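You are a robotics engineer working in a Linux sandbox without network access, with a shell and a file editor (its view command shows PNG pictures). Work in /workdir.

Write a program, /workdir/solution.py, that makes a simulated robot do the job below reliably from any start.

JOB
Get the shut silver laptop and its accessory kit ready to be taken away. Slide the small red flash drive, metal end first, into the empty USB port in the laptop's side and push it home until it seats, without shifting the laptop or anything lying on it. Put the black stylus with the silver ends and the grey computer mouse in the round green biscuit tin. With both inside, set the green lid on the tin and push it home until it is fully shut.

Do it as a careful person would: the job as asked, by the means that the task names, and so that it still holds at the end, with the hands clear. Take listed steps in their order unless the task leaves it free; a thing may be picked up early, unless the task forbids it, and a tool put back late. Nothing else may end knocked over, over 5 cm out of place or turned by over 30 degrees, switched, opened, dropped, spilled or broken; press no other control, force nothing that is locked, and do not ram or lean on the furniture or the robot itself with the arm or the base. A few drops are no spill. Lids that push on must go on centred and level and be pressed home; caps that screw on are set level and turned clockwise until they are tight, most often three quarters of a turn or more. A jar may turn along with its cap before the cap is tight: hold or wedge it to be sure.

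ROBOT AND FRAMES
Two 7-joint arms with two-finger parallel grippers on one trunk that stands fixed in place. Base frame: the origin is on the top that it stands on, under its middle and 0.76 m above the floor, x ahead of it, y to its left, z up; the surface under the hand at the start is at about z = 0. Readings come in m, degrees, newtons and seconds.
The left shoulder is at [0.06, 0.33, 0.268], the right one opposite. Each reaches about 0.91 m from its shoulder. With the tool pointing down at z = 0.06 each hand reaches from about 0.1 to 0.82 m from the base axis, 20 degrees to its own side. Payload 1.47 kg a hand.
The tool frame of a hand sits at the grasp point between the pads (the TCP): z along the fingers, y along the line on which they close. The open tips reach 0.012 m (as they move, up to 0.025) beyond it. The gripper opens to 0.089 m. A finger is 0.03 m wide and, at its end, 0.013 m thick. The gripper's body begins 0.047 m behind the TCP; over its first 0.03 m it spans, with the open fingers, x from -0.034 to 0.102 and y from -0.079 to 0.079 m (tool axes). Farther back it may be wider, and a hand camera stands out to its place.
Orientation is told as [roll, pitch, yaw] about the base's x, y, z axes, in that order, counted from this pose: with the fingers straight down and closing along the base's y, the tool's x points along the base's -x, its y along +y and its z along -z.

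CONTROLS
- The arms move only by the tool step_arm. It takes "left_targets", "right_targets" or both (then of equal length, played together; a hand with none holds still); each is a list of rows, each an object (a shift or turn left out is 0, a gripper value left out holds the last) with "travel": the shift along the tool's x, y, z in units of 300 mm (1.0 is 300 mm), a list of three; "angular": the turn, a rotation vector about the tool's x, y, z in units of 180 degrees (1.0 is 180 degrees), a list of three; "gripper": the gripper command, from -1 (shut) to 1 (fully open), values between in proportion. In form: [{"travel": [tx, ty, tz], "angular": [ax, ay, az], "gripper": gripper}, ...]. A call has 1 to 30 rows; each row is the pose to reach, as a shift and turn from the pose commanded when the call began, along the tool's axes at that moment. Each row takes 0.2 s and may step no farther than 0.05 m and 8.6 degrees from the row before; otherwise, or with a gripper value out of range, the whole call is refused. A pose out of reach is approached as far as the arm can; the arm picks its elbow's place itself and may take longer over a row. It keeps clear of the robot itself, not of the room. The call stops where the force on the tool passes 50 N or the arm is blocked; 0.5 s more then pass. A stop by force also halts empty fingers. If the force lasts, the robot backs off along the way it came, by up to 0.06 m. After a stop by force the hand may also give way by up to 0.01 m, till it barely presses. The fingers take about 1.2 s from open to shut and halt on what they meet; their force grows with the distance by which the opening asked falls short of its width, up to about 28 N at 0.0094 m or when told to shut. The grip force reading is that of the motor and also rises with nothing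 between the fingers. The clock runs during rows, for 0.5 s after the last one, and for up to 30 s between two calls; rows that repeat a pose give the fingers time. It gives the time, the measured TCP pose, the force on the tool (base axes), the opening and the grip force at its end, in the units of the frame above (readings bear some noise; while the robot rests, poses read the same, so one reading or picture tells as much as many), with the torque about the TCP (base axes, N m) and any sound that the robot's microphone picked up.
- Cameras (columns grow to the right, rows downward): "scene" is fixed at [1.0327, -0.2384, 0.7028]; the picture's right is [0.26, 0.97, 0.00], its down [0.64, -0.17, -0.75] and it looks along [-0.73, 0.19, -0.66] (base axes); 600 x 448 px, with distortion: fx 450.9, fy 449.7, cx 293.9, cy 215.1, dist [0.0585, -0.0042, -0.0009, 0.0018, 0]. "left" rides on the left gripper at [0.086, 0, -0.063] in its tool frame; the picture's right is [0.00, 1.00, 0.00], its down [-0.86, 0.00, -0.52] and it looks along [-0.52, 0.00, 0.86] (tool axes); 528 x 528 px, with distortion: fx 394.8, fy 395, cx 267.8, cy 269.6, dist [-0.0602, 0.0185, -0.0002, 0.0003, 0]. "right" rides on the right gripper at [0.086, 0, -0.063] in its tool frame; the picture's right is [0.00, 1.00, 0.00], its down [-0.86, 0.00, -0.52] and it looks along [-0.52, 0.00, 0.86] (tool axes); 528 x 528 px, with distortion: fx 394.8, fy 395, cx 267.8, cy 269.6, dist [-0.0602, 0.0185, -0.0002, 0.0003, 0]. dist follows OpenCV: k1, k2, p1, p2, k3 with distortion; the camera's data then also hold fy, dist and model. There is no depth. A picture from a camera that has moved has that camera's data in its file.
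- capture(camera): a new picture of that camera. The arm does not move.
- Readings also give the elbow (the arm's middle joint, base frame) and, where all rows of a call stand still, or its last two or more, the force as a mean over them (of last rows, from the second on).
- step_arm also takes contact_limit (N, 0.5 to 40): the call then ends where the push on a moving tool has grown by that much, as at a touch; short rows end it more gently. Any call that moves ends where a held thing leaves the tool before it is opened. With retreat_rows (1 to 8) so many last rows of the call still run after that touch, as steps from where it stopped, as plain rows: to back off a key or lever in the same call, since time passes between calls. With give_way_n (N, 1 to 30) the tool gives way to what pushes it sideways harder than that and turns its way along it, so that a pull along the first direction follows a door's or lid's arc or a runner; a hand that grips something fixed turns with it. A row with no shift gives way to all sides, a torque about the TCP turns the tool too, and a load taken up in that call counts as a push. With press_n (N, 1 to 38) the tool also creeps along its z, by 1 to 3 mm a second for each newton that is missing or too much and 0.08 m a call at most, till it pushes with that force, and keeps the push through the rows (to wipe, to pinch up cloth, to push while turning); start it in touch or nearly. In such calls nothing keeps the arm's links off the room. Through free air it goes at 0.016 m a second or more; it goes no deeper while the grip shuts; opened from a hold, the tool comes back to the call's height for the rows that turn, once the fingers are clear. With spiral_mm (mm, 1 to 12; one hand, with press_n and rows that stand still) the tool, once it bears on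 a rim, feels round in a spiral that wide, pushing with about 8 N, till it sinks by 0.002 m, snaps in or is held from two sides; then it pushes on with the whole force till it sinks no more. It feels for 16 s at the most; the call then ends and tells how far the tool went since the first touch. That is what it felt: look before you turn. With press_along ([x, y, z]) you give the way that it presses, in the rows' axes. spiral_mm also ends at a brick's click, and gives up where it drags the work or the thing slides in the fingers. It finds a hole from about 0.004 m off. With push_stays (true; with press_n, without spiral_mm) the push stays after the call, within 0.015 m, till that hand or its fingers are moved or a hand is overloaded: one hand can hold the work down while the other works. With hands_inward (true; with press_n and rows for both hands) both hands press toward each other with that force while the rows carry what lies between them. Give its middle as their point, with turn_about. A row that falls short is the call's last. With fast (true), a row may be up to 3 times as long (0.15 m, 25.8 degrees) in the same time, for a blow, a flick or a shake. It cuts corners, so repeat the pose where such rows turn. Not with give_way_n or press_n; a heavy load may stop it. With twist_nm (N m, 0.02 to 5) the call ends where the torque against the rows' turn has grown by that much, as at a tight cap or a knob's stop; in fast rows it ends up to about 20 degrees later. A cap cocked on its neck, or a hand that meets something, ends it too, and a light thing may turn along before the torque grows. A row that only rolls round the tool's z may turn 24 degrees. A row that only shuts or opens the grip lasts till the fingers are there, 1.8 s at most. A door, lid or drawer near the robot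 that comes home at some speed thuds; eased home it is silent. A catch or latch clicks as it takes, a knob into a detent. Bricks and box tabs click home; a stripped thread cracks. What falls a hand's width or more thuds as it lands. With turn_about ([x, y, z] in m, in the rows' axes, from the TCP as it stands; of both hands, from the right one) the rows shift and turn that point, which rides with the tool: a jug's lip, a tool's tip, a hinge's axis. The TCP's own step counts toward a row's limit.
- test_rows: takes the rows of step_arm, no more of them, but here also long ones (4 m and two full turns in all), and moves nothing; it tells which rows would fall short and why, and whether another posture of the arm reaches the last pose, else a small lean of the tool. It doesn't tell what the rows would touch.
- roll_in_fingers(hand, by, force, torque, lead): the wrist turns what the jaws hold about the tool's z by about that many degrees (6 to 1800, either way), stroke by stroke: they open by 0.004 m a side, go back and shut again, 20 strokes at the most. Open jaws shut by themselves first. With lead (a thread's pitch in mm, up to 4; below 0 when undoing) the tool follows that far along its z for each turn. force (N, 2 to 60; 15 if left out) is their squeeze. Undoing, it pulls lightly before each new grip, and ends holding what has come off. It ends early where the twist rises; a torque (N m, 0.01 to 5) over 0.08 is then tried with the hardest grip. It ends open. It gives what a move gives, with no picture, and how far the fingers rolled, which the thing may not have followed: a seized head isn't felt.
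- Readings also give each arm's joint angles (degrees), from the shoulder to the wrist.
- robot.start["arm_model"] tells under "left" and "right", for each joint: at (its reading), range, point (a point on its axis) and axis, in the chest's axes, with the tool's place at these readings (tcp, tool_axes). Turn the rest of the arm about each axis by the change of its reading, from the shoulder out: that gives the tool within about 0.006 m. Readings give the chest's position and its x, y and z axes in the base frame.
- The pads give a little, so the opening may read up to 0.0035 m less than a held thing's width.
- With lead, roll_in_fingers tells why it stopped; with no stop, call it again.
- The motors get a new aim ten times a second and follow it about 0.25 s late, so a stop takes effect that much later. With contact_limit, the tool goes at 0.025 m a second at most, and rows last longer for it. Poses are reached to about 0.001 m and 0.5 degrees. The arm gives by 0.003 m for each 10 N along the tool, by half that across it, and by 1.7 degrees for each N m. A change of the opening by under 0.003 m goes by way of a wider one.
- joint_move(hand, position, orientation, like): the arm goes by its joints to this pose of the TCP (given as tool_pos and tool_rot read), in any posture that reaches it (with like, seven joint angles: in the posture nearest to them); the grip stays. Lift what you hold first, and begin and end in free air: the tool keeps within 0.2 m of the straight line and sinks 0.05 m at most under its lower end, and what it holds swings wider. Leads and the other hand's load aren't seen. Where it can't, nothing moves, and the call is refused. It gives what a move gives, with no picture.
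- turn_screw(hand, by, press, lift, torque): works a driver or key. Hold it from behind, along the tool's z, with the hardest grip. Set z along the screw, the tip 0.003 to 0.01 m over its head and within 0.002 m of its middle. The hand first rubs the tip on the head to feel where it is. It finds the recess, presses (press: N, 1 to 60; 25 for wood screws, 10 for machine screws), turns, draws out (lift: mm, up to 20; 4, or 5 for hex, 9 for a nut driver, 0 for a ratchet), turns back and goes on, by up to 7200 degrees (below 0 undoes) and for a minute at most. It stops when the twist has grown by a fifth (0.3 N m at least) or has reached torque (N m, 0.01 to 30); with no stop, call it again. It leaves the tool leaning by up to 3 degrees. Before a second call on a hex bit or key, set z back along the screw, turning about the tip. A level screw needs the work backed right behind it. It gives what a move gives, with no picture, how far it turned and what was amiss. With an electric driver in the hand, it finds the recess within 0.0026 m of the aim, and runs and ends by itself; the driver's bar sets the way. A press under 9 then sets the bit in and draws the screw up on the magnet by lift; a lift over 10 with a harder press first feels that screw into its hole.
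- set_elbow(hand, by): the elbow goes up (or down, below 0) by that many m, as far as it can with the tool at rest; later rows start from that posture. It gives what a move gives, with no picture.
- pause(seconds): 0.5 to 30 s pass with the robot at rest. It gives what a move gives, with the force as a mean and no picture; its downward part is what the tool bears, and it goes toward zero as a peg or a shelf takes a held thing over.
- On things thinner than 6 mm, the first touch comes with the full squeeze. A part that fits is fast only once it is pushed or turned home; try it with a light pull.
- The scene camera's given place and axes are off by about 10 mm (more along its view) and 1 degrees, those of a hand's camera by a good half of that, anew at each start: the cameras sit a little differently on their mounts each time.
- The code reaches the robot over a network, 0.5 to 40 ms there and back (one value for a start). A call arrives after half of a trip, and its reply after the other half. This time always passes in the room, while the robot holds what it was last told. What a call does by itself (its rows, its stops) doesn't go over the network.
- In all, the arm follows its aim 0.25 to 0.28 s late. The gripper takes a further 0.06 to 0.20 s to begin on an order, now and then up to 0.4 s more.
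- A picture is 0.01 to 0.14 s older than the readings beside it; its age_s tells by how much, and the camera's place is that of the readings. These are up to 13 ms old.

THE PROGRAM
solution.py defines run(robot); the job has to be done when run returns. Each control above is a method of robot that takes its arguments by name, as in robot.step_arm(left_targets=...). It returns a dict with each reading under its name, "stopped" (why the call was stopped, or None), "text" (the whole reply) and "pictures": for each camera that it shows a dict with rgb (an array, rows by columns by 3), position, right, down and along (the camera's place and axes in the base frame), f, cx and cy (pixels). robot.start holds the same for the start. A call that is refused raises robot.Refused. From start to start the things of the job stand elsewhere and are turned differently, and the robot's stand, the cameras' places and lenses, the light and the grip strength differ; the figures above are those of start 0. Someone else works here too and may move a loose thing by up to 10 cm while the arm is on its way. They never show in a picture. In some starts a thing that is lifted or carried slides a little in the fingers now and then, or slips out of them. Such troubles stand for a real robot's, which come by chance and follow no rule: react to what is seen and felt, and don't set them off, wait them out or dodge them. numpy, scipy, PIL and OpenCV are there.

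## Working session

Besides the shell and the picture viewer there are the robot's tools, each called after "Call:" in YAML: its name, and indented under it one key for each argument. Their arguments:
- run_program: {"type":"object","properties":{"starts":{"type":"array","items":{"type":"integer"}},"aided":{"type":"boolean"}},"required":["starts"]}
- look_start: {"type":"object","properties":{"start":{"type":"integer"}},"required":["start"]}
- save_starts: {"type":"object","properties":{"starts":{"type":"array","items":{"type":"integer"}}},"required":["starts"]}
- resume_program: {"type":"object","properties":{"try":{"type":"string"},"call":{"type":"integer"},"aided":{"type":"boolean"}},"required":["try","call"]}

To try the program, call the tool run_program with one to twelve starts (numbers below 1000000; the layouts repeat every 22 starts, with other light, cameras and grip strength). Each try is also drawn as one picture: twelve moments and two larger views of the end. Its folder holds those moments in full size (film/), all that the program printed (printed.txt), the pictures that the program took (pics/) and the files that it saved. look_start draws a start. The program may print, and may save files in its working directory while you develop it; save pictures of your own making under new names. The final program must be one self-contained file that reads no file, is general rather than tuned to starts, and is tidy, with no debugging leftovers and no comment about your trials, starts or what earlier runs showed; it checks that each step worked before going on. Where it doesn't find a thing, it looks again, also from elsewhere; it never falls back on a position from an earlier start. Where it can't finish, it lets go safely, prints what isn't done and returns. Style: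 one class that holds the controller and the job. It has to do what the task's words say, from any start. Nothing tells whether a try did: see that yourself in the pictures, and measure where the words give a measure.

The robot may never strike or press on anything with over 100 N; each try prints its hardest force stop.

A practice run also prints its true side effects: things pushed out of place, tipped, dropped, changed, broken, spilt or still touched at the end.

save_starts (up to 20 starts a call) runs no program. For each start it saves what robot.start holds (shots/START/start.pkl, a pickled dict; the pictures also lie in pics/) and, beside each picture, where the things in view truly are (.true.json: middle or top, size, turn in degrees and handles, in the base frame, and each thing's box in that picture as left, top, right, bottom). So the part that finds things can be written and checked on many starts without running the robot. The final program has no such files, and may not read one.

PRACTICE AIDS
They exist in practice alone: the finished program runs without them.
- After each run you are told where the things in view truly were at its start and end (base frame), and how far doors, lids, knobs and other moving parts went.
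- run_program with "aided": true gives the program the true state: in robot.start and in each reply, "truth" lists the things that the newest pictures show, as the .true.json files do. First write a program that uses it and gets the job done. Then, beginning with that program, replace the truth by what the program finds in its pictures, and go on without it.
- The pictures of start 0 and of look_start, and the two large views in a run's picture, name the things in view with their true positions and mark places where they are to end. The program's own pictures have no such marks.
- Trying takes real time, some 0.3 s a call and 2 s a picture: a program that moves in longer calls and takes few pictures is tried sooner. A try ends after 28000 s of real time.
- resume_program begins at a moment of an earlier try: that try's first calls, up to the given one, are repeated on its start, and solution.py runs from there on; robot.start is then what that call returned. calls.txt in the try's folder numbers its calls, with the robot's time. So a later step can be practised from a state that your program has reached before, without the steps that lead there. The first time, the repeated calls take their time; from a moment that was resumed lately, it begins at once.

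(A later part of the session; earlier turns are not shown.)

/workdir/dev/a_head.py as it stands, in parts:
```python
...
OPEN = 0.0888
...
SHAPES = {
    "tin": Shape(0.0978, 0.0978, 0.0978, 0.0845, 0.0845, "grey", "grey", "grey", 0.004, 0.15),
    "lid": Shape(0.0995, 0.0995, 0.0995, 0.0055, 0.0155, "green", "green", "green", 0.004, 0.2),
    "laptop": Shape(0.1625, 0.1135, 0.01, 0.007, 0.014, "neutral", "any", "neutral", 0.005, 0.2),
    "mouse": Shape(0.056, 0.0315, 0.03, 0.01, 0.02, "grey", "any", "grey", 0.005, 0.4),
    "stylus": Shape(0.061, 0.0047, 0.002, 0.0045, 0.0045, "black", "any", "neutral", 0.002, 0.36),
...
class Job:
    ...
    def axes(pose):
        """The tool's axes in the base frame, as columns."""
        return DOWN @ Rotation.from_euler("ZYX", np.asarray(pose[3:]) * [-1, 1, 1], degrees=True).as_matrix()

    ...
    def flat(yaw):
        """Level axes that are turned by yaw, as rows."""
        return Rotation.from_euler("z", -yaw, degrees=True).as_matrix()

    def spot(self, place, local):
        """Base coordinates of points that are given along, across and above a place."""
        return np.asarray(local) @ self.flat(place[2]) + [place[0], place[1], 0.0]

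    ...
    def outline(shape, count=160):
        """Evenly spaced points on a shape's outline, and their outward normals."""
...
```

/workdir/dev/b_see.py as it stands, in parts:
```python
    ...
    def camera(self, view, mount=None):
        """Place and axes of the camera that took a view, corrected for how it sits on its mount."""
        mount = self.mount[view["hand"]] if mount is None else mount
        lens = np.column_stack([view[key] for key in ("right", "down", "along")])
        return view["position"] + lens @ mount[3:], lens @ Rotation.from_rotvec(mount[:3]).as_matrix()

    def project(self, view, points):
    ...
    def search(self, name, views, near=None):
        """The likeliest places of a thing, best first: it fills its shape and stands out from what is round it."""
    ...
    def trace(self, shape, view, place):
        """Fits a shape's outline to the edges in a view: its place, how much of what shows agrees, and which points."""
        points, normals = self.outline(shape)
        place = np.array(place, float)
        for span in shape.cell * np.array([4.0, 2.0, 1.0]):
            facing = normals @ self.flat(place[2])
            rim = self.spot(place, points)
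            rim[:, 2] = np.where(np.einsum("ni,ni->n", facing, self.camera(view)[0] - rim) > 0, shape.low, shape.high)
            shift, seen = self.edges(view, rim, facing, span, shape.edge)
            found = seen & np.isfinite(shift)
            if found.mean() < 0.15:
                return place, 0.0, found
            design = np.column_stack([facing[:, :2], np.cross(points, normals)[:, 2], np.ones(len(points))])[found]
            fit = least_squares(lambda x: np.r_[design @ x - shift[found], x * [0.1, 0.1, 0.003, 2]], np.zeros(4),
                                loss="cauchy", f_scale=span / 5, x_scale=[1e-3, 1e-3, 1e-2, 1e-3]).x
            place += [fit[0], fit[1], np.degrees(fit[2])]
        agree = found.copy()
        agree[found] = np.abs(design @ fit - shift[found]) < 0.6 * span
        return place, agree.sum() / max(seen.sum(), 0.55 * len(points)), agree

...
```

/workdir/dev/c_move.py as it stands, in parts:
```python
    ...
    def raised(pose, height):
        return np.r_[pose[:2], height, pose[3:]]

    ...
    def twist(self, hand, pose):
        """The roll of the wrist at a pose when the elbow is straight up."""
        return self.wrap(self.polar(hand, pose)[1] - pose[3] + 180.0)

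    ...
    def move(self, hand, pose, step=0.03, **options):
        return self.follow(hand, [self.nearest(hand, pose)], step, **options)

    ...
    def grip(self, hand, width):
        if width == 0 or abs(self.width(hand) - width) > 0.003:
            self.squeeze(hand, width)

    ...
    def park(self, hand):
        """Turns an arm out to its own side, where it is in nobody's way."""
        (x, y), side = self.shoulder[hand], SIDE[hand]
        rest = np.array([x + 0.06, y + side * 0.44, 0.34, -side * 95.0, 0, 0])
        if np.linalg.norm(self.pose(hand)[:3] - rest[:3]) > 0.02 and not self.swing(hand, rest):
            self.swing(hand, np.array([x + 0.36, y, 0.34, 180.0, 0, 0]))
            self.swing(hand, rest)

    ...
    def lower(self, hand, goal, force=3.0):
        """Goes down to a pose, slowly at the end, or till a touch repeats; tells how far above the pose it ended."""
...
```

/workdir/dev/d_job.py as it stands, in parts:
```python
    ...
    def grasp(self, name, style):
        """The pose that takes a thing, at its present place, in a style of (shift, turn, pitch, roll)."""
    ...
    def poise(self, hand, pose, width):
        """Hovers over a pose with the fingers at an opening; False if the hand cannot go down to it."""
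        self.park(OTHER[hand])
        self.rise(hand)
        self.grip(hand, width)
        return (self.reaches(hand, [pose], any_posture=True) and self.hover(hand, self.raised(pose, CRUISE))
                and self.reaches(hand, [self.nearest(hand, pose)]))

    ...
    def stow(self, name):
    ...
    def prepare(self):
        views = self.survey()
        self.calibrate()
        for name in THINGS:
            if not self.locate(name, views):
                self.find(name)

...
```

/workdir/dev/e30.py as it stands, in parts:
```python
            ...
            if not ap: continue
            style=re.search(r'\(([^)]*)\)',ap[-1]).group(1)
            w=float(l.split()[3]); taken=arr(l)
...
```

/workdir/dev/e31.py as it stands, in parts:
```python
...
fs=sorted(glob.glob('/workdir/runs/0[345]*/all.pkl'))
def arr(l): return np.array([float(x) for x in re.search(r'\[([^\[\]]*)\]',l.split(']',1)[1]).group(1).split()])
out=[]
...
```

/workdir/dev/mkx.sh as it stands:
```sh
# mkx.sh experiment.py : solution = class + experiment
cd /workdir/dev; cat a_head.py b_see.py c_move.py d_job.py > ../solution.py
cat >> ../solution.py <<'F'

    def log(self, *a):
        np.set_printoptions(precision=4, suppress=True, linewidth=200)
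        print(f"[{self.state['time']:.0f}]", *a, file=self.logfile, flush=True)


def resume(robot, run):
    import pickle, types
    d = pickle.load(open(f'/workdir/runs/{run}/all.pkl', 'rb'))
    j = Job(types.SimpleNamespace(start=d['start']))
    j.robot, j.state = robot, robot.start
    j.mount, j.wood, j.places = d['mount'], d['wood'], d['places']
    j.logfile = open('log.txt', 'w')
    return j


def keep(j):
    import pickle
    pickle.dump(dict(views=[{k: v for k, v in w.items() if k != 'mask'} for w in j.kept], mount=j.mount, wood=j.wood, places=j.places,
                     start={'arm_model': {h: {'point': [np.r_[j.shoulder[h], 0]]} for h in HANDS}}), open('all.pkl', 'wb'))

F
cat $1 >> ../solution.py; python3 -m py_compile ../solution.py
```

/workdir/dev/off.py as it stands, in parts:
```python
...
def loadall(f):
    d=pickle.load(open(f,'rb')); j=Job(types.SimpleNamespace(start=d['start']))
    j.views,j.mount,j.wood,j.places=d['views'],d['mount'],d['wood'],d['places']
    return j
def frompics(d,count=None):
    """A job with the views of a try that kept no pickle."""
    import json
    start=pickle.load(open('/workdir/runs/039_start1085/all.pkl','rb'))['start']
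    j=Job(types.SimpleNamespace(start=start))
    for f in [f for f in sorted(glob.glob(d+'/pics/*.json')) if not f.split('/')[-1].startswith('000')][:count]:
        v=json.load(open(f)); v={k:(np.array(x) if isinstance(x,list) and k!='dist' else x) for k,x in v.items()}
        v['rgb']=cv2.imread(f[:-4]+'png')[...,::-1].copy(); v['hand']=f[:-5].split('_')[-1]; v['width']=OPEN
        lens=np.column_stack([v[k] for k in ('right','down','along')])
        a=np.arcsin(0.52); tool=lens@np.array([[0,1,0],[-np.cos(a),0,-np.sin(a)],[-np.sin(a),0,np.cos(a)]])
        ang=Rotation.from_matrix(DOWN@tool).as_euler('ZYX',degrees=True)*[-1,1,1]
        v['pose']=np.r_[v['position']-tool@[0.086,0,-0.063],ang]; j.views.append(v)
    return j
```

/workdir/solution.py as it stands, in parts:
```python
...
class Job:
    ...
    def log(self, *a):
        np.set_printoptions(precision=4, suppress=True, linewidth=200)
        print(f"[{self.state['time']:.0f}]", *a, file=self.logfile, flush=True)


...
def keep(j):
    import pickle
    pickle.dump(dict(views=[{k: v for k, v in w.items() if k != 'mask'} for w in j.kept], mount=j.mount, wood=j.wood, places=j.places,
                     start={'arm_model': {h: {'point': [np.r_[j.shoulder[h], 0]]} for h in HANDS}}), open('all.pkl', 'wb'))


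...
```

Call:
run_program:
  starts: [1166,1168,1170,1176,1178,1180]
  aided: true

```text
start 1166: the program ran to its end; ended at 405 s after 333 calls; force stops 0; side effects: none; picture: runs/070_start1166/film.png
truly, at the start (base frame, m): stylus middle [0.601, -0.249, 0.005], turned -160.0 degrees; tin top [0.293, -0.083, 0.004], turned -11.0 degrees; computer mouse middle [0.079, -0.16, 0.019], turned 124.0 degrees; biscuit tin middle [0.293, -0.083, 0.043], turned -11.0 degrees; kitchen scale tare button middle [0.503, 0.035, 0.06], slid to -0.0 (shut 0.0, open 0.002); mug middle [0.48, -0.51, 0.053], turned 115.0 degrees; pencil middle [0.669, -0.444, 0.089], turned -9.0 degrees; stylus stand middle [0.575, -0.41, 0.025], turned -90.0 degrees; kitchen scale middle [0.589, 0.09, 0.053], turned -90.0 degrees; pen middle [0.683, -0.472, 0.075], turned 49.0 degrees; laptop lid middle [0.548, 0.05, 0.014], turned to -0.0 degrees (shut 0.0, open 105.0); notebook middle [0.59, 0.09, 0.037], turned 0.0 degrees; marker pen middle [0.697, -0.433, 0.072], turned 37.0 degrees; memory card middle [0.342, -0.415, 0.001], turned -20.0 degrees; coaster middle [0.488, -0.526, 0.003], turned -90.0 degrees; lid middle [0.28, 0.21, 0.017], turned -90.0 degrees
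truly, at the end (base frame, m): stylus middle [0.33, -0.099, 0.009], turned -132.0 degrees; tin top [0.294, -0.083, 0.004], turned -11.0 degrees; computer mouse middle [0.293, -0.082, 0.023], turned 132.0 degrees; biscuit tin middle [0.294, -0.083, 0.043], turned -11.0 degrees; kitchen scale tare button middle [0.503, 0.035, 0.06], slid to -0.0 (shut 0.0, open 0.002); lid middle [0.28, 0.21, 0.017], turned -90.0 degrees; flash drive middle [0.486, -0.22, 0.004], turned -90.0 degrees; laptop lid middle [0.548, 0.05, 0.014], turned to -0.0 degrees (shut 0.0, open 105.0); kitchen scale middle [0.589, 0.09, 0.053], turned -90.0 degrees; laptop middle [0.55, 0.05, 0.007], turned -85.0 degrees; notebook middle [0.59, 0.09, 0.037], turned 0.0 degrees; notebook middle [0.59, 0.09, 0.025], turned 0.0 degrees; stylus middle [0.262, -0.51, 0.005], turned -82.0 degrees
truly, parts that move: kitchen scale tare button slides from 0 (shut) to 2 (open) mm: -0 at the start, -0 to -0 on the way, -0 at the end; laptop lid turns from 0 (shut) to 105 (open) degrees: -0 at the start, -0 to -0 on the way, -0 at the end; kitchen timer dial turns from 0 (shut) to 355 (open) degrees: 0 at the start, 0 to 0 on the way, 0 at the end

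start 1168: the program ran to its end; ended at 359 s after 268 calls; force stops 0; side effects: none; picture: runs/070_start1168/film.png
truly, at the start (base frame, m): stylus middle [0.438, -0.164, 0.005], turned 97.0 degrees; tin top [0.281, 0.082, 0.004], turned -87.0 degrees; computer mouse middle [0.087, -0.175, 0.019], turned 151.0 degrees; biscuit tin middle [0.281, 0.082, 0.043], turned -87.0 degrees; kitchen scale tare button middle [0.503, 0.235, 0.06], slid to -0.0 (shut 0.0, open 0.002); memory card middle [0.342, -0.215, 0.001], turned -20.0 degrees; mug middle [0.48, -0.31, 0.053], turned 115.0 degrees; flash drive middle [0.486, -0.02, 0.004], turned -90.0 degrees; kitchen scale middle [0.589, 0.29, 0.053], turned -90.0 degrees; lid middle [0.28, 0.41, 0.017], turned -90.0 degrees; notebook middle [0.59, 0.29, 0.037], turned 0.0 degrees; laptop lid middle [0.548, 0.25, 0.014], turned to -0.0 degrees (shut 0.0, open 105.0); stylus stand middle [0.575, -0.21, 0.025], turned -90.0 degrees; notebook middle [0.59, 0.29, 0.025], turned 0.0 degrees; stylus middle [0.262, -0.31, 0.005], turned -82.0 degrees; pencil middle [0.669, -0.244, 0.089], turned -9.0 degrees
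truly, at the end (base frame, m): stylus middle [0.303, 0.108, 0.009], turned 125.0 degrees; tin top [0.281, 0.082, 0.004], turned -87.0 degrees; computer mouse middle [0.254, 0.076, 0.023], turned -138.0 degrees; biscuit tin middle [0.281, 0.082, 0.043], turned -87.0 degrees; flash drive middle [0.486, -0.02, 0.004], turned -90.0 degrees; kitchen scale tare button middle [0.503, 0.235, 0.06], slid to -0.0 (shut 0.0, open 0.002); memory card middle [0.342, -0.215, 0.001], turned -20.0 degrees
truly, parts that move: kitchen scale tare button slides from 0 (shut) to 2 (open) mm: -0 at the start, -0 to -0 on the way, -0 at the end; laptop lid turns from 0 (shut) to 105 (open) degrees: -0 at the start, -0 to -0 on the way, -0 at the end; kitchen timer dial turns from 0 (shut) to 355 (open) degrees: 0 at the start, 0 to 0 on the way, 0 at the end

start 1170: the program ran to its end; ended at 382 s after 266 calls; force stops 0; side effects: none; picture: runs/070_start1170/film.png
truly, at the start (base frame, m): stylus middle [0.343, 0.005, 0.005], turned -88.0 degrees; computer mouse middle [0.455, -0.281, 0.019], turned -98.0 degrees; biscuit tin middle [0.208, -0.008, 0.043], turned 83.0 degrees; memory card middle [0.342, -0.315, 0.001], turned -20.0 degrees; flash drive middle [0.486, -0.12, 0.004], turned -90.0 degrees; mug middle [0.48, -0.41, 0.053], turned 115.0 degrees; kitchen scale tare button middle [0.503, 0.135, 0.06], slid to -0.0 (shut 0.0, open 0.002); stylus stand middle [0.575, -0.31, 0.025], turned -90.0 degrees; pencil middle [0.669, -0.344, 0.089], turned -9.0 degrees; coaster middle [0.487, -0.426, 0.003], turned -90.0 degrees; stylus middle [0.262, -0.41, 0.005], turned -82.0 degrees; pen middle [0.683, -0.372, 0.075], turned 49.0 degrees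; kitchen scale middle [0.589, 0.19, 0.053], turned -90.0 degrees; marker pen middle [0.697, -0.333, 0.072], turned 37.0 degrees; laptop lid middle [0.548, 0.15, 0.014], turned to -0.0 degrees (shut 0.0, open 105.0); pen middle [0.719, -0.328, 0.075], turned -132.0 degrees
truly, at the end (base frame, m): stylus middle [0.164, 0.002, 0.009], turned -122.0 degrees; tin top [0.208, -0.008, 0.004], turned 83.0 degrees; computer mouse middle [0.233, 0.009, 0.023], turned -41.0 degrees; biscuit tin middle [0.208, -0.008, 0.043], turned 83.0 degrees; kitchen scale tare button middle [0.503, 0.135, 0.06], slid to -0.0 (shut 0.0, open 0.002); flash drive middle [0.486, -0.12, 0.004], turned -90.0 degrees; lid middle [0.28, 0.31, 0.017], turned -90.0 degrees; laptop lid middle [0.548, 0.15, 0.014], turned to -0.0 degrees (shut 0.0, open 105.0); laptop middle [0.55, 0.15, 0.007], turned -85.0 degrees
truly, parts that move: kitchen scale tare button slides from 0 (shut) to 2 (open) mm: -0 at the start, -0 to -0 on the way, -0 at the end; laptop lid turns from 0 (shut) to 105 (open) degrees: -0 at the start, -0 to -0 on the way, -0 at the end; kitchen timer dial turns from 0 (shut) to 355 (open) degrees: 0 at the start, 0 to 0 on the way, 0 at the end

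start 1176: the program ran to its end; ended at 550 s after 372 calls; force stops 0; side effects: none; picture: runs/070_start1176/film.png
truly, at the start (base frame, m): stylus middle [0.399, -0.213, 0.005], turned -11.0 degrees; tin top [0.18, -0.001, 0.004], turned -87.0 degrees; computer mouse middle [0.072, -0.189, 0.019], turned 112.0 degrees; biscuit tin middle [0.18, -0.001, 0.043], turned -87.0 degrees; kitchen scale tare button middle [0.503, 0.135, 0.06], slid to -0.0 (shut 0.0, open 0.002); laptop lid middle [0.548, 0.15, 0.014], turned to -0.0 degrees (shut 0.0, open 105.0); kitchen scale middle [0.589, 0.19, 0.053], turned -90.0 degrees; laptop middle [0.55, 0.15, 0.007], turned -85.0 degrees; notebook middle [0.59, 0.19, 0.037], turned 0.0 degrees; memory card middle [0.342, -0.315, 0.001], turned -20.0 degrees; notebook middle [0.59, 0.19, 0.025], turned 0.0 degrees; mug middle [0.48, -0.41, 0.053], turned 115.0 degrees; lid middle [0.28, 0.31, 0.017], turned -90.0 degrees; flash drive middle [0.486, -0.12, 0.004], turned -90.0 degrees; stylus stand middle [0.575, -0.31, 0.025], turned -90.0 degrees; pencil middle [0.669, -0.344, 0.089], turned -9.0 degrees
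truly, at the end (base frame, m): stylus middle [0.21, -0.028, 0.01], turned 33.0 degrees; tin top [0.18, -0.001, 0.004], turned -87.0 degrees; computer mouse middle [0.176, 0.007, 0.023], turned 119.0 degrees; biscuit tin middle [0.18, -0.001, 0.043], turned -87.0 degrees
truly, parts that move: kitchen scale tare button slides from 0 (shut) to 2 (open) mm: -0 at the start, -0 to -0 on the way, -0 at the end; laptop lid turns from 0 (shut) to 105 (open) degrees: -0 at the start, -0 to -0 on the way, -0 at the end; kitchen timer dial turns from 0 (shut) to 355 (open) degrees: 0 at the start, 0 to 0 on the way, 0 at the end

start 1178: the program ran to its end; ended at 562 s after 369 calls; force stops 0; side effects: none; picture: runs/070_start1178/film.png
truly, at the start (base frame, m): stylus middle [0.319, -0.363, 0.005], turned -86.0 degrees; computer mouse middle [0.106, -0.518, 0.019], turned -165.0 degrees; biscuit tin middle [0.209, -0.152, 0.043], turned -172.0 degrees; mug middle [0.48, -0.61, 0.053], turned 115.0 degrees; memory card middle [0.342, -0.515, 0.001], turned -20.0 degrees; stylus middle [0.262, -0.61, 0.005], turned -82.0 degrees; coaster middle [0.488, -0.626, 0.003], turned -90.0 degrees; stylus stand middle [0.575, -0.51, 0.025], turned -90.0 degrees; charging cord middle [0.373, 0.434, 0.002]; pencil middle [0.669, -0.544, 0.089], turned -9.0 degrees; charging plug middle [0.45, 0.376, 0.004], turned -180.0 degrees; teaspoon middle [0.5, -0.705, 0.007], turned -6.0 degrees; pen middle [0.683, -0.572, 0.075], turned 49.0 degrees; power bank middle [0.315, 0.57, 0.012], turned -90.0 degrees; flash drive middle [0.486, -0.32, 0.004], turned -90.0 degrees; marker pen middle [0.697, -0.533, 0.072], turned 37.0 degrees
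truly, at the end (base frame, m): stylus middle [0.202, -0.194, 0.01], turned -23.0 degrees; tin top [0.209, -0.152, 0.004], turned -172.0 degrees; computer mouse middle [0.221, -0.146, 0.023], turned -119.0 degrees; biscuit tin middle [0.209, -0.152, 0.043], turned -172.0 degrees; lid middle [0.28, 0.11, 0.017], turned -90.0 degrees; kitchen scale tare button middle [0.503, -0.065, 0.06], slid to -0.0 (shut 0.0, open 0.002); stylus middle [0.262, -0.61, 0.005], turned -82.0 degrees
truly, parts that move: kitchen scale tare button slides from 0 (shut) to 2 (open) mm: -0 at the start, -0 to -0 on the way, -0 at the end; laptop lid turns from 0 (shut) to 105 (open) degrees: -0 at the start, -0 to -0 on the way, -0 at the end

start 1180: the program ran to its end; ended at 449 s after 292 calls; force stops 0; side effects: none; picture: runs/070_start1180/film.png
truly, at the start (base frame, m): stylus middle [0.38, -0.257, 0.005], turned 83.0 degrees; tin top [0.23, -0.03, 0.004], turned -82.0 degrees; computer mouse middle [0.142, -0.203, 0.019], turned 71.0 degrees; biscuit tin middle [0.23, -0.03, 0.043], turned -82.0 degrees; mug middle [0.48, -0.31, 0.053], turned 115.0 degrees; flash drive middle [0.486, -0.02, 0.004], turned -90.0 degrees; memory card middle [0.342, -0.215, 0.001], turned -20.0 degrees; stylus stand middle [0.575, -0.21, 0.025], turned -90.0 degrees; pencil middle [0.669, -0.244, 0.089], turned -9.0 degrees; kitchen scale tare button middle [0.503, 0.235, 0.06], slid to -0.0 (shut 0.0, open 0.002); coaster middle [0.487, -0.326, 0.003], turned -90.0 degrees; pen middle [0.683, -0.272, 0.075], turned 49.0 degrees; marker pen middle [0.697, -0.233, 0.072], turned 37.0 degrees; pen middle [0.719, -0.228, 0.075], turned -132.0 degrees; pen middle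 [0.709, -0.276, 0.075], turned 111.0 degrees; pencil middle [0.732, -0.255, 0.089], turned 170.0 degrees
truly, at the end (base frame, m): stylus middle [0.254, 0.003, 0.01], turned 128.0 degrees; tin top [0.23, -0.03, 0.004], turned -82.0 degrees; computer mouse middle [0.217, -0.033, 0.023], turned 44.0 degrees; biscuit tin middle [0.23, -0.03, 0.043], turned -82.0 degrees; memory card middle [0.342, -0.215, 0.001], turned -20.0 degrees; stylus middle [0.262, -0.31, 0.005], turned -82.0 degrees; flash drive middle [0.486, -0.02, 0.004], turned -90.0 degrees
truly, parts that move: kitchen scale tare button slides from 0 (shut) to 2 (open) mm: -0 at the start, -0 to -0 on the way, -0 at the end; laptop lid turns from 0 (shut) to 105 (open) degrees: -0 at the start, -0 to -0 on the way, -0 at the end; kitchen timer dial turns from 0 (shut) to 355 (open) degrees: 0 at the start, 0 to 0 on the way, 0 at the end
```

```bash
cd /workdir; for d in runs/070_*; do echo == $d; grep -e TRUTH -e clearings -e gripped -e stood -e 'set down' -e Error -e 'wheel' -e 'approach mouse' -e refused -e 'None None' $d/log.txt | cut -c1-130; done
```

```text
== runs/070_start1166
[173] clearings [[1.23, 0.2, -0.39, 240.0], [1.32, 0.41, -0.3, 330.0]] right
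[185] approach mouse left (0, 0, 12, 0) (np.float64(0.77), np.float64(5.9), np.float64(0.04), np.float64(0.001)) [ 65.  -2.  18. 1
[207] set down mouse False 0.0001
[210] TRUTH ([0.124, -0.125, 0.019], 0)
[275]   wheel 0.31682706
[290] approach mouse left (-0.012, 0, 12, 0) (np.float64(0.43), np.float64(0.1), np.float64(0.01), 0) [ 73.  -4.   4. 115.  13.  6
[305] set down mouse False 0.0
[319]   wheel 0.32701114
[330] approach mouse left (-0.012, 0, 12, 0) (np.float64(0.42), np.float64(0.0), np.float64(0.014), 0) [ 72.  -4.   5. 115.  13.  
[344] set down mouse False 0.0001
[359]   wheel 0.44354907
[370] approach mouse left (0.016, 0, 0, 0) (np.float64(0.34), np.float64(0.4), np.float64(0.014), 0) [ 67.  -4.  10. 115.   1.  70
[404] TRUTH ([0.293, -0.082, 0.023], 0)
== runs/070_start1168
[175] clearings [[0.78, 0.2, -0.09, 180.0], [0.81, 0.23, -0.09, 180.0]] left
[189] approach mouse left (0.016, 180, -12, 0) (np.float64(0.9), np.float64(3.6), np.float64(0.084), 0) [ 65.  -5.  17. 118.  11. 
[280] approach mouse left (0.016, 0, 25, 0) (np.float64(0.68), np.float64(2.7), np.float64(0.083), np.float64(0.003)) [ 76. -11.  
[296] set down mouse False 0.0
[299] TRUTH ([0.088, -0.07, 0.019], 0)
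[306]   wheel 0.46974522
[320] approach mouse left (-0.012, 0, -12, 0) (np.float64(1.12), np.float64(0.0), np.float64(0.071), np.float64(0.002)) [ 82.  -3.
[359] TRUTH ([0.254, 0.076, 0.023], 14)
== runs/070_start1170
[177] clearings [[0.85, 0.47, -0.21, 180.0], [0.86, 0.38, -0.21, 150.0]] right
[186] approach mouse right (0.016, 0, 12, 0) (np.float64(0.0), np.float64(0.0), np.float64(0.148), 0) [ 25. -29. -13. 139. -13.  5
[223]  gripped 0.0627
[231]  stood 0.0748
[242] TRUTH ([0.534, -0.214, 0.018], 175)
[246]   wheel 1.0244603
[298] clearings [[0.82, 0.5, -0.21, 180.0], [0.84, 0.47, -0.21, 180.0]] right
[306] approach mouse right (0.008, 180, 12, 0) (np.float64(0.12), np.float64(0.0), np.float64(0.185), 0) [ 17.  -5.  -2. 119.  -4.
[321] set down mouse False 0.0001
[330]   wheel 0.48575678
[345] approach mouse right (0.016, 0, 12, 0) (np.float64(0.0), np.float64(0.0), np.float64(0.131), 0) [ 36. -15. -12. 127. -14.  6
[382] TRUTH ([0.233, 0.009, 0.023], 0)
== runs/070_start1176
[178] clearings [[1.05, 0.35, -0.21, 150.0], [1.14, 0.35, -0.21, 330.0]] right
[202] approach mouse right (0.016, 0, 12, 0) (np.float64(1.64), np.float64(6.2), np.float64(0.008), np.float64(0.028)) [  70.  -62
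[213]   stop right [ 0.0883 -0.1797  0.0306 19.9    12.     -0.2   ] None None
[292] approach mouse left (0.016, 15, 12, 0) (np.float64(1.85), np.float64(0.0), np.float64(0.012), np.float64(0.021)) [ 65.   2. 
[336]  gripped 0.0631
[344]  stood 0.0763
[356] TRUTH ([0.305, -0.18, 0.018], 175)
[367]   wheel 1.0868764
[417] clearings [[0.83, 0.35, -0.21, 150.0], [0.91, 0.35, -0.21, 330.0]] right
[433] approach mouse right (0.016, 180, 12, 0) (np.float64(0.03), np.float64(0.4), np.float64(0.019), 0) [   9.  -35.   13.  140. 
[474]  gripped 0.0633
[482]  stood 0.0774
[500]   wheel 0.4891944
[511] approach mouse right (0.016, 180, 12, 0) (np.float64(0.0), np.float64(0.0), np.float64(0.134), 0) [ 33. -30. -11. 140. -17. 
[549] TRUTH ([0.176, 0.007, 0.023], 0)
== runs/070_start1178
[188] clearings [[0.8, 0.29, -0.36, 240.0], [0.83, 0.26, -0.39, 240.0]] right
[200] approach mouse right (0.008, 0, -12, 0) (np.float64(0.72), np.float64(0.0), np.float64(0.211), 0) [-73. -49.  -2. 147.  -1. 
[287] approach mouse right (0, 180, 25, 0) (np.float64(1.48), np.float64(11.0), np.float64(0.241), 0) [-111.  -42.   15.  144.   -
[332]  gripped 0.0631
[340]  stood 0.0769
[351] TRUTH ([0.32, -0.314, 0.018], 175)
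[358]   wheel 0.99442357
[412] clearings [[0.58, 0.32, -0.33, 240.0], [0.62, 0.29, -0.36, 240.0]] right
[432] approach mouse right (0.016, 180, 12, 0) (np.float64(0.0), np.float64(0.0), np.float64(0.013), 0) [-19. -50.  12. 150.  21. 
[478]  gripped 0.0632
[487]  stood 0.0755
[508]   wheel 0.49692497
[521] approach mouse right (0.016, 180, 12, 0) (np.float64(0.1), np.float64(1.2), np.float64(0.012), 0) [-23. -46.  21. 147.  27. 
[561] TRUTH ([0.221, -0.146, 0.023], 0)
== runs/070_start1180
[183] clearings [[1.4, 0.44, -0.12, 120.0], [1.41, 0.44, -0.12, 300.0]] right
[199] approach mouse right (0.016, 0, 35, 0) (np.float64(1.14), np.float64(0.0), np.float64(0.017), np.float64(0.014)) [  28.  -46
[238]  gripped 0.0632
[245]  stood 0.0762
[256] TRUTH ([0.417, -0.072, 0.018], 175)
[263]   wheel 1.0202093
[317] clearings [[1.15, 0.44, -0.12, 120.0], [1.16, 0.44, -0.12, 300.0]] right
[333] approach mouse right (0.016, 180, 12, 0) (np.float64(0.02), np.float64(0.2), np.float64(0.013), 0) [ 30.  -8.   2. 119.  13.
[374]  gripped 0.063
[382]  stood 0.0747
[401]   wheel 0.46286824
[410] approach mouse right (0.016, 180, 12, 0) (np.float64(0.0), np.float64(0.0), np.float64(0.077), 0) [ 16.  -8.  10. 119. -11. 
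[449] TRUTH ([0.217, -0.033, 0.023], 0)
```

```bash
cd /workdir; awk '/approach mouse/{p=1} p' runs/070_start1166/log.txt | grep -v -e 'locate tin' -e 'in tin' -e widths -e berth | cut -c1-200 | head -60; for s in 1168 1176 1178; do echo == $s; grep -m1 -A9 'approach mouse' runs/070_start$s/log.txt | cut -c1-200; done
```

```text
[185] approach mouse left (0, 0, 12, 0) (np.float64(0.77), np.float64(5.9), np.float64(0.04), np.float64(0.001)) [ 65.  -2.  18. 114.  13.  64. -70.]
[188]   locate mouse True [ 0.0792 -0.1588 32.9137] 0.96/0.84 0.32/0.49 0.96/0.86
[188]  descend mouse shift [-0.574   0.0747  0.      0.8507  0.      0.    ]
[196]   locate mouse True [ 0.079  -0.1589 33.6979] 0.73/0.73 0.73/0.71
[196]  descend mouse shift [-0.1634 -0.0102  0.      0.7842  0.      0.    ]
[198]  closed mouse 0.0628 [ 0.0808 -0.1577  0.0247 32.7    12.      0.    ]
[200]   stop left [ 0.0799 -0.1576  0.257  32.8    11.9     0.3   ] stopped in row 9 (left hand): the held thing left the tool; the commanded pose is now the  None
[207] set down mouse False 0.0001
[210] TRUTH ([0.124, -0.125, 0.019], 0)
[214]   locate mouse False [  0.4077  -0.2993 150.3137]
[223]   locate mouse False [  0.4077  -0.2993 150.3137]
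[275]   locate mouse True [ 0.1271 -0.1219  8.3748] 0.53/0.83
[275]   wheel 0.31682706
[283]   locate mouse True [ 0.1262 -0.1234 13.9455] 0.78/0.89 0.25/0.77 0.78/0.89
[290] approach mouse left (-0.012, 0, 12, 0) (np.float64(0.43), np.float64(0.1), np.float64(0.01), 0) [ 73.  -4.   4. 115.  13.  69. -94.]
[293]   locate mouse True [ 0.1256 -0.1235 15.4542] 0.91/0.82 0.28/0.45 0.91/0.82
[293]  descend mouse shift [-0.4509 -0.3286 -0.      1.5087  0.      0.    ]
[301]   locate mouse True [ 0.1233 -0.1245 18.2428] 0.70/0.86 0.70/0.85
[301]  descend mouse shift [-2.2279 -1.5033  0.      2.7886  0.      0.    ]
[303]  closed mouse 0.0607 [ 0.1162 -0.1252  0.0264 15.5    11.7     0.2   ]
[305]   stop left [ 0.1208 -0.1246  0.1637 16.4    11.9     0.3   ] stopped in row 7 (left hand): the held thing left the tool; the commanded pose is now the  None
[305] set down mouse False 0.0
[319]   locate mouse True [ 0.1227 -0.1241 15.8214] 0.81/0.88 0.81/0.88
[319]   wheel 0.32701114
[323]   locate mouse True [ 0.1229 -0.1244 15.7001] 0.79/0.88 0.79/0.88
[330] approach mouse left (-0.012, 0, 12, 0) (np.float64(0.42), np.float64(0.0), np.float64(0.014), 0) [ 72.  -4.   5. 115.  13.  68. -91.]
[332]   locate mouse True [ 0.1221 -0.1234 13.3495] 0.92/0.83 0.28/0.45 0.92/0.84
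[332]  descend mouse shift [-0.9221  1.3116  0.     -2.3506  0.      0.    ]
[340]   locate mouse True [ 0.1199 -0.1226 13.7414] 0.69/0.88 0.69/0.87
[340]  descend mouse shift [-2.1948  0.7938  0.      0.3919  0.      0.    ]
[342]  closed mouse 0.0608 [ 0.1142 -0.1258  0.0251 12.9    12.      0.1   ]
[344]   stop left [ 0.1387 -0.1212  0.1636 17.5    11.8    -0.3   ] stopped in row 8 (left hand): the held thing left the tool; the commanded pose is now the  None
[344] set down mouse False 0.0001
[359]   locate mouse True [ 0.1374 -0.1185 10.2641] 0.68/0.87 0.30/0.80 0.68/0.89
[359]   wheel 0.44354907
[363]   locate mouse True [ 0.1374 -0.1181  9.9142] 0.72/0.89 0.38/0.81 0.72/0.89
[370] approach mouse left (0.016, 0, 0, 0) (np.float64(0.34), np.float64(0.4), np.float64(0.014), 0) [ 67.  -4.  10. 115.   1.  70. -92.]
[373]   locate mouse True [ 0.1369 -0.1182 11.1597] 0.69/0.81 0.69/0.81
[373]  descend mouse shift [-0.5799  0.263   0.      1.2456  0.      0.    ]
[380]   locate mouse True [ 0.141  -0.114   6.8778] 0.50/0.66 0.62/0.66
[380]  descend mouse shift [ 4.3084  2.989   0.     -4.2819  0.      0.    ]
[382]  closed mouse 0.0627 [ 0.1524 -0.1147  0.0253 11.2     0.      0.1   ]
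[394]   stop left [ 0.3036 -0.0679  0.0343 41.2    -0.2     0.    ] stopped in row 4 (left hand): the force on the tool changed by as much as was asked; the c None
[396]   stop left [ 0.304  -0.0688  0.0339 41.2    -0.2     0.1   ] stopped in row 3 (left hand): the force on the tool changed by as much as was asked; the c None
[396]  lowered 0.004544350701092062 0.0625
[404] TRUTH ([0.293, -0.082, 0.023], 0)
== 1168
[189] approach mouse left (0.016, 180, -12, 0) (np.float64(0.9), np.float64(3.6), np.float64(0.084), 0) [ 65.  -5.  17. 118.  11.  58. 136.]
[192]   locate mouse True [ 0.0873 -0.1737 58.4804] 0.92/0.93 0.92/0.93
[192]  descend mouse shift [ 0.567   0.249  -0.      0.0166  0.      0.    ]
[200]   locate mouse False [ 0.0873 -0.1737 58.4804] 0.36/0.47
[264]   locate tin True [0.2801 0.0821 0.0001] 0.99/1.00 0.99/1.00
[274]   locate mouse True [ 0.0866 -0.1738 58.5742] 0.94/0.88 0.94/0.88
[274]   widths [19.1192 11.057 ]
[280] approach mouse left (0.016, 0, 25, 0) (np.float64(0.68), np.float64(2.7), np.float64(0.083), np.float64(0.003)) [ 76. -11.   4. 128.  24.  46. -56.]
[283]   locate mouse True [ 0.0868 -0.1739 58.5822] 0.93/0.87 0.93/0.87
[283]  descend mouse shift [ 0.1611 -0.0575 -0.      0.008   0.      0.    ]
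== 1176
[202] approach mouse right (0.016, 0, 12, 0) (np.float64(1.64), np.float64(6.2), np.float64(0.008), np.float64(0.028)) [  70.  -62.   -3.  153.    6.   97. -132.]
[205]   locate mouse True [ 0.071  -0.1866 19.8187] 0.93/0.84 0.93/0.84
[205]  descend mouse shift [-0.502   1.0254  0.     -1.341   0.      0.    ]
[213]   stop right [ 0.0883 -0.1797  0.0306 19.9    12.     -0.2   ] None None
[280]   locate tin True [ 0.1798 -0.001   0.0002] 0.94/1.00 0.94/1.00
[285]   locate mouse True [ 0.0716 -0.1878 20.862 ] 0.95/0.89 0.95/0.89
[285]   widths [19.2028 11.5529]
[292] approach mouse left (0.016, 15, 12, 0) (np.float64(1.85), np.float64(0.0), np.float64(0.012), np.float64(0.021)) [ 65.   2.  18. 110.  11.  63. -66.]
[294]   locate mouse True [ 0.0724 -0.1879 23.308 ] 0.94/0.86 0.94/0.86
[294]  descend mouse shift [0.4385 0.5818 0.     2.4461 0.     0.    ]
== 1178
[200] approach mouse right (0.008, 0, -12, 0) (np.float64(0.72), np.float64(0.0), np.float64(0.211), 0) [-73. -49.  -2. 147.  -1.  94.   2.]
[202]   locate mouse True [  0.1056  -0.5159 106.0445] 0.93/0.84 0.93/0.84
[202]  descend mouse shift [-0.0394  0.6649  0.      3.0047  0.      0.    ]
[210]   locate mouse False [  0.1056  -0.5159 106.0445] 0.46/0.45
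[272]   locate tin True [ 0.2096 -0.1522 -0.0002] 0.99/1.00 0.99/1.00
[283]   locate mouse True [  0.0119  -0.5015 113.8465] 0.95/0.91
[283]   widths [20.6544 12.4563]
[287] approach mouse right (0, 180, 25, 0) (np.float64(1.48), np.float64(11.0), np.float64(0.241), 0) [-111.  -42.   15.  144.   -4.   98.  145.]
[290]   locate mouse True [  0.0108  -0.5007 110.9229] 0.93/0.91 0.93/0.91
[290]  descend mouse shift [-1.2985  0.67    0.     -2.9236  0.      0.    ]
```

```bash
cd /workdir/dev; cat > e41.py <<'F'
from off import *
tiles=[]
for s in sys.argv[1:]:
    j=loadall(s+'/all.pkl')
    L=open(s+'/log.txt').read().split('\n')
    def arr(l): return np.array([float(x) for x in re.search(r'\[([^\[\]]*)\]',l.split(']',1)[1]).group(1).split()])
    ap=[i for i,l in enumerate(L) if 'approach mouse' in l]
    low=[v for v in j.views if v['pose'][2]<0.04 and v['width']>0.08]
    k=0
    for i in ap:
        if not ('locate mouse' in L[i+3]): continue
        p=arr(L[i+1]); v=low[k]; k+=1
        t=j.trace(SHAPES['mouse'],v,p)
        im=v['rgb'].copy(); pts,n=j.outline(SHAPES['mouse']); rim=j.spot(p,pts)
        rim[:,2]=np.where(np.einsum('ni,ni->n',n@j.flat(p[2]),j.camera(v)[0]-rim)>0,0.01,0.02)
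        for a,u,w in zip(t[2],*j.project(v,rim)): cv2.circle(im,(int(u),int(w)),2,(0,255,0) if a else (255,0,0),-1)
        im=cv2.resize(im,(260,260)); cv2.putText(im,re.search(r'\(([^)]*)\)',L[i]).group(1)+' %.2f'%t[1],(2,14),0,0.5,(255,255,255))
        tiles.append(im)
while len(tiles)%6: tiles.append(tiles[0]*0)
cv2.imwrite('m.png',np.vstack([np.hstack(tiles[i:i+6]) for i in range(0,len(tiles),6)])[...,::-1])
F
python3 e41.py ../runs/070_*
```

```text
(no output)
```

View /workdir/dev/m.png

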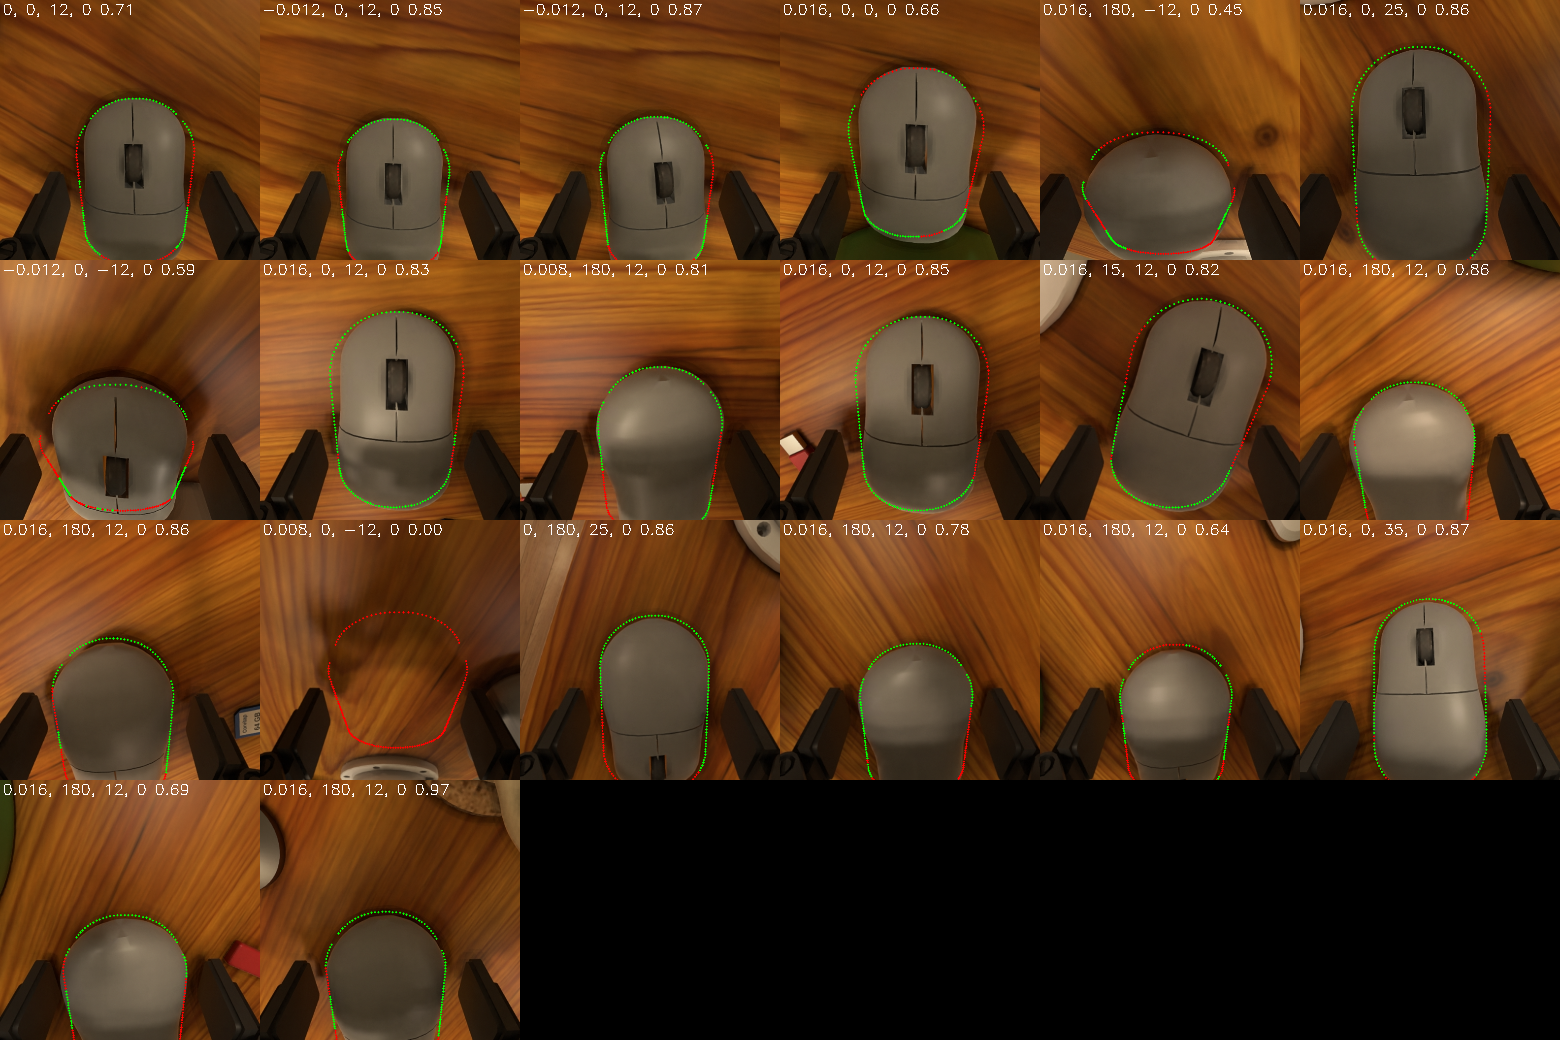

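```bash
cd /workdir/dev; cat > x49.py <<'F'

def truth(robot, cams=('right', 'scene')):
    for cam in cams:
        for t in robot.capture(camera=cam)['truth']:
            if t['name'] == 'computer mouse':
                return t


def run(robot):
    import traceback
    j = Job(robot)
    j.logfile = open('log.txt', 'w')
    h = 'right'
    try:
        j.prepare()
        t = next(t for t in robot.start['truth'] if t['name'] == 'computer mouse')
        j.park('left')
        for roll, z in ((50, 0.07), (60, 0.075), (70, 0.08), (40, 0.065), (55, 0.085), (65, 0.09), (45, 0.08), (75, 0.085)):
            j.places['mouse'] = np.r_[t['centre'][:2], t['yaw'] - 90]
            turn = 0 if abs(j.twist(h, np.r_[t['centre'][:2], 0, t['yaw'] - 90])) < 90 else 180
            pose = j.grasp('mouse', (0.0, turn, 0, 0))
            j.poise(h, pose, 0.084)
            j.move(h, j.raised(pose, 0.08))
            j.lower(h, pose)
            j.grip(h, 0.0)
            j.move(h, j.raised(pose, 0.11))
            j.move(h, np.array([0.36, -0.17, 0.11, 180, 0, 0]))
            p = np.array([0.36, -0.17, 0.11, 180, 0, roll])
            if (j.axes(p)[1, 2] < 0): p[5] = -roll
            j.move(h, p)
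            j.move(h, j.raised(p, z), contact_limit=3.0)
            j.grip(h, OPEN)
            j.move(h, np.r_[j.pose(h)[:3] - 0.07 * j.axes(p)[:, 2], j.pose(h)[3:]])
            j.move(h, np.array([0.36, -0.2, 0.27, 180, 0, 0]))
            t = truth(robot)
            j.log('roll', roll, t)
            if 60 < t['tilt'] < 120:
                break
        j.places['mouse'] = np.r_[t['centre'][:2], 0.0] + [0.04, 0.03, 0]
        j.log('NOW STOW')
        keep(j)
        j.stow('mouse')
        j.log('DONE')
    except Exception:
        traceback.print_exc(file=j.logfile)
    keep(j)
F
sh mkx.sh x49.py
```

```text
(no output)
```

Call:
run_program:
  starts: [1160]
  aided: true

```text
start 1160: the program ran to its end; ended at 309 s after 206 calls; force stops 0; side effects: none; picture: runs/071_start1160/film.png
truly, at the start (base frame, m): stylus middle [0.205, -0.243, 0.005], turned -177.0 degrees; tin top [0.253, 0.037, 0.004], turned -31.0 degrees; computer mouse middle [0.299, -0.156, 0.019], turned 105.0 degrees; biscuit tin middle [0.253, 0.037, 0.043], turned -31.0 degrees; kitchen scale tare button middle [0.503, 0.135, 0.06], slid to -0.0 (shut 0.0, open 0.002); kitchen scale middle [0.589, 0.19, 0.053], turned -90.0 degrees; laptop lid middle [0.548, 0.15, 0.014], turned to -0.0 degrees (shut 0.0, open 105.0); memory card middle [0.342, -0.315, 0.001], turned -20.0 degrees; mug middle [0.48, -0.41, 0.053], turned 115.0 degrees; notebook middle [0.59, 0.19, 0.037], turned 0.0 degrees; laptop middle [0.55, 0.15, 0.007], turned -85.0 degrees; lid middle [0.28, 0.31, 0.017], turned -90.0 degrees; flash drive middle [0.486, -0.12, 0.004], turned -90.0 degrees; notebook middle [0.59, 0.19, 0.025], turned 0.0 degrees; stylus stand middle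 [0.575, -0.31, 0.025], turned -90.0 degrees; pencil middle [0.669, -0.344, 0.089], turned -9.0 degrees
truly, at the end (base frame, m): stylus middle [0.205, -0.243, 0.005], turned -177.0 degrees; tin top [0.253, 0.037, 0.004], turned -31.0 degrees; computer mouse middle [0.225, 0.023, 0.023], turned 113.0 degrees; biscuit tin middle [0.253, 0.037, 0.043], turned -31.0 degrees; power bank middle [0.315, 0.77, 0.012], turned -90.0 degrees; kitchen scale tare button middle [0.503, 0.135, 0.06], slid to -0.0 (shut 0.0, open 0.002); lid middle [0.28, 0.31, 0.017], turned -90.0 degrees; flash drive middle [0.486, -0.12, 0.004], turned -90.0 degrees; charging cord middle [0.373, 0.634, 0.002]
truly, parts that move: kitchen scale tare button slides from 0 (shut) to 2 (open) mm: -0 at the start, -0 to -0 on the way, -0 at the end; laptop lid turns from 0 (shut) to 105 (open) degrees: -0 at the start, -0 to -0 on the way, -0 at the end; kitchen timer dial turns from 0 (shut) to 355 (open) degrees: 0 at the start, 0 to 0 on the way, 0 at the end
```

```bash
cd /workdir; awk '/roll/{p=1} p' runs/071_*/log.txt | grep -v -e 'locate tin' | cut -c1-190 | head -60
```

```text
[92] roll 50 {'name': 'computer mouse', 'centre': [0.328, -0.152, 0.019], 'size': [0.063, 0.112, 0.038], 'yaw': 111.0, 'tilt': 0, 'foot_top_z': [0.0, 0.038]}
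[115] roll 60 {'name': 'computer mouse', 'centre': [0.342, -0.128, 0.019], 'size': [0.063, 0.112, 0.038], 'yaw': 76.0, 'tilt': 0, 'foot_top_z': [0.0, 0.038]}
[141] roll 70 {'name': 'computer mouse', 'centre': [0.372, -0.121, 0.019], 'size': [0.063, 0.112, 0.038], 'yaw': 93.0, 'tilt': 14, 'foot_top_z': [-0.007, 0.045]}
[165] roll 40 {'name': 'computer mouse', 'centre': [0.372, -0.154, 0.019], 'size': [0.063, 0.112, 0.038], 'yaw': 81.0, 'tilt': 0, 'foot_top_z': [0.0, 0.038]}
[188] roll 55 {'name': 'computer mouse', 'centre': [0.371, -0.125, 0.019], 'size': [0.063, 0.112, 0.038], 'yaw': 82.0, 'tilt': 0, 'foot_top_z': [0.0, 0.038]}
[210] roll 65 {'name': 'computer mouse', 'centre': [0.366, -0.117, 0.019], 'size': [0.063, 0.112, 0.038], 'yaw': 97.0, 'tilt': 14, 'foot_top_z': [-0.007, 0.045]}
[233] roll 45 {'name': 'computer mouse', 'centre': [0.364, -0.148, 0.019], 'size': [0.063, 0.112, 0.038], 'yaw': 75.0, 'tilt': 0, 'foot_top_z': [0.0, 0.038]}
[256] roll 75 {'name': 'computer mouse', 'centre': [0.341, -0.112, 0.019], 'size': [0.063, 0.112, 0.038], 'yaw': 112.0, 'tilt': 0, 'foot_top_z': [0.0, 0.038]}
[256] NOW STOW
[264]   locate mouse True [ 0.3405 -0.1111 19.9632] 0.94/0.90
[264]   wheel 0.4920514
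[266]   locate mouse True [ 0.3402 -0.1114 21.3764] 0.95/0.91 0.95/0.91
[266]   widths [19.3489 11.7391]
[271] approach mouse left (0.016, 0, 35, 0) (np.float64(0.59), np.float64(0.2), np.float64(0.008), 0) [  38.   21.    5.   86.   29.   90. -121.]
[274]   locate mouse True [ 0.3402 -0.1105 20.2842] 0.91/0.89 0.23/0.59 0.91/0.89
[274]  descend mouse shift [ 0.1646  0.5273  0.     -1.0921  0.      0.    ]
[282]   locate mouse True [ 0.3407 -0.1096 21.061 ] 0.76/0.89 0.76/0.88
[282]  descend mouse shift [0.4053 1.0975 0.     0.7768 0.     0.    ]
[284]  closed mouse 0.0634 [ 0.3591 -0.1025  0.0291 19.8    35.      0.5   ]
[284] berth mouse 0.88 (np.float64(1.0571738505726533), array([ 0.2356,  0.0256,  0.0596, 19.8   , 13.    ,  0.5   ]))
[295]  lowered -0.00042618056639672636 0.0634
[309] in tin mouse 0.98 [-0.026 -0.014 24.   ]
[309] DONE
```

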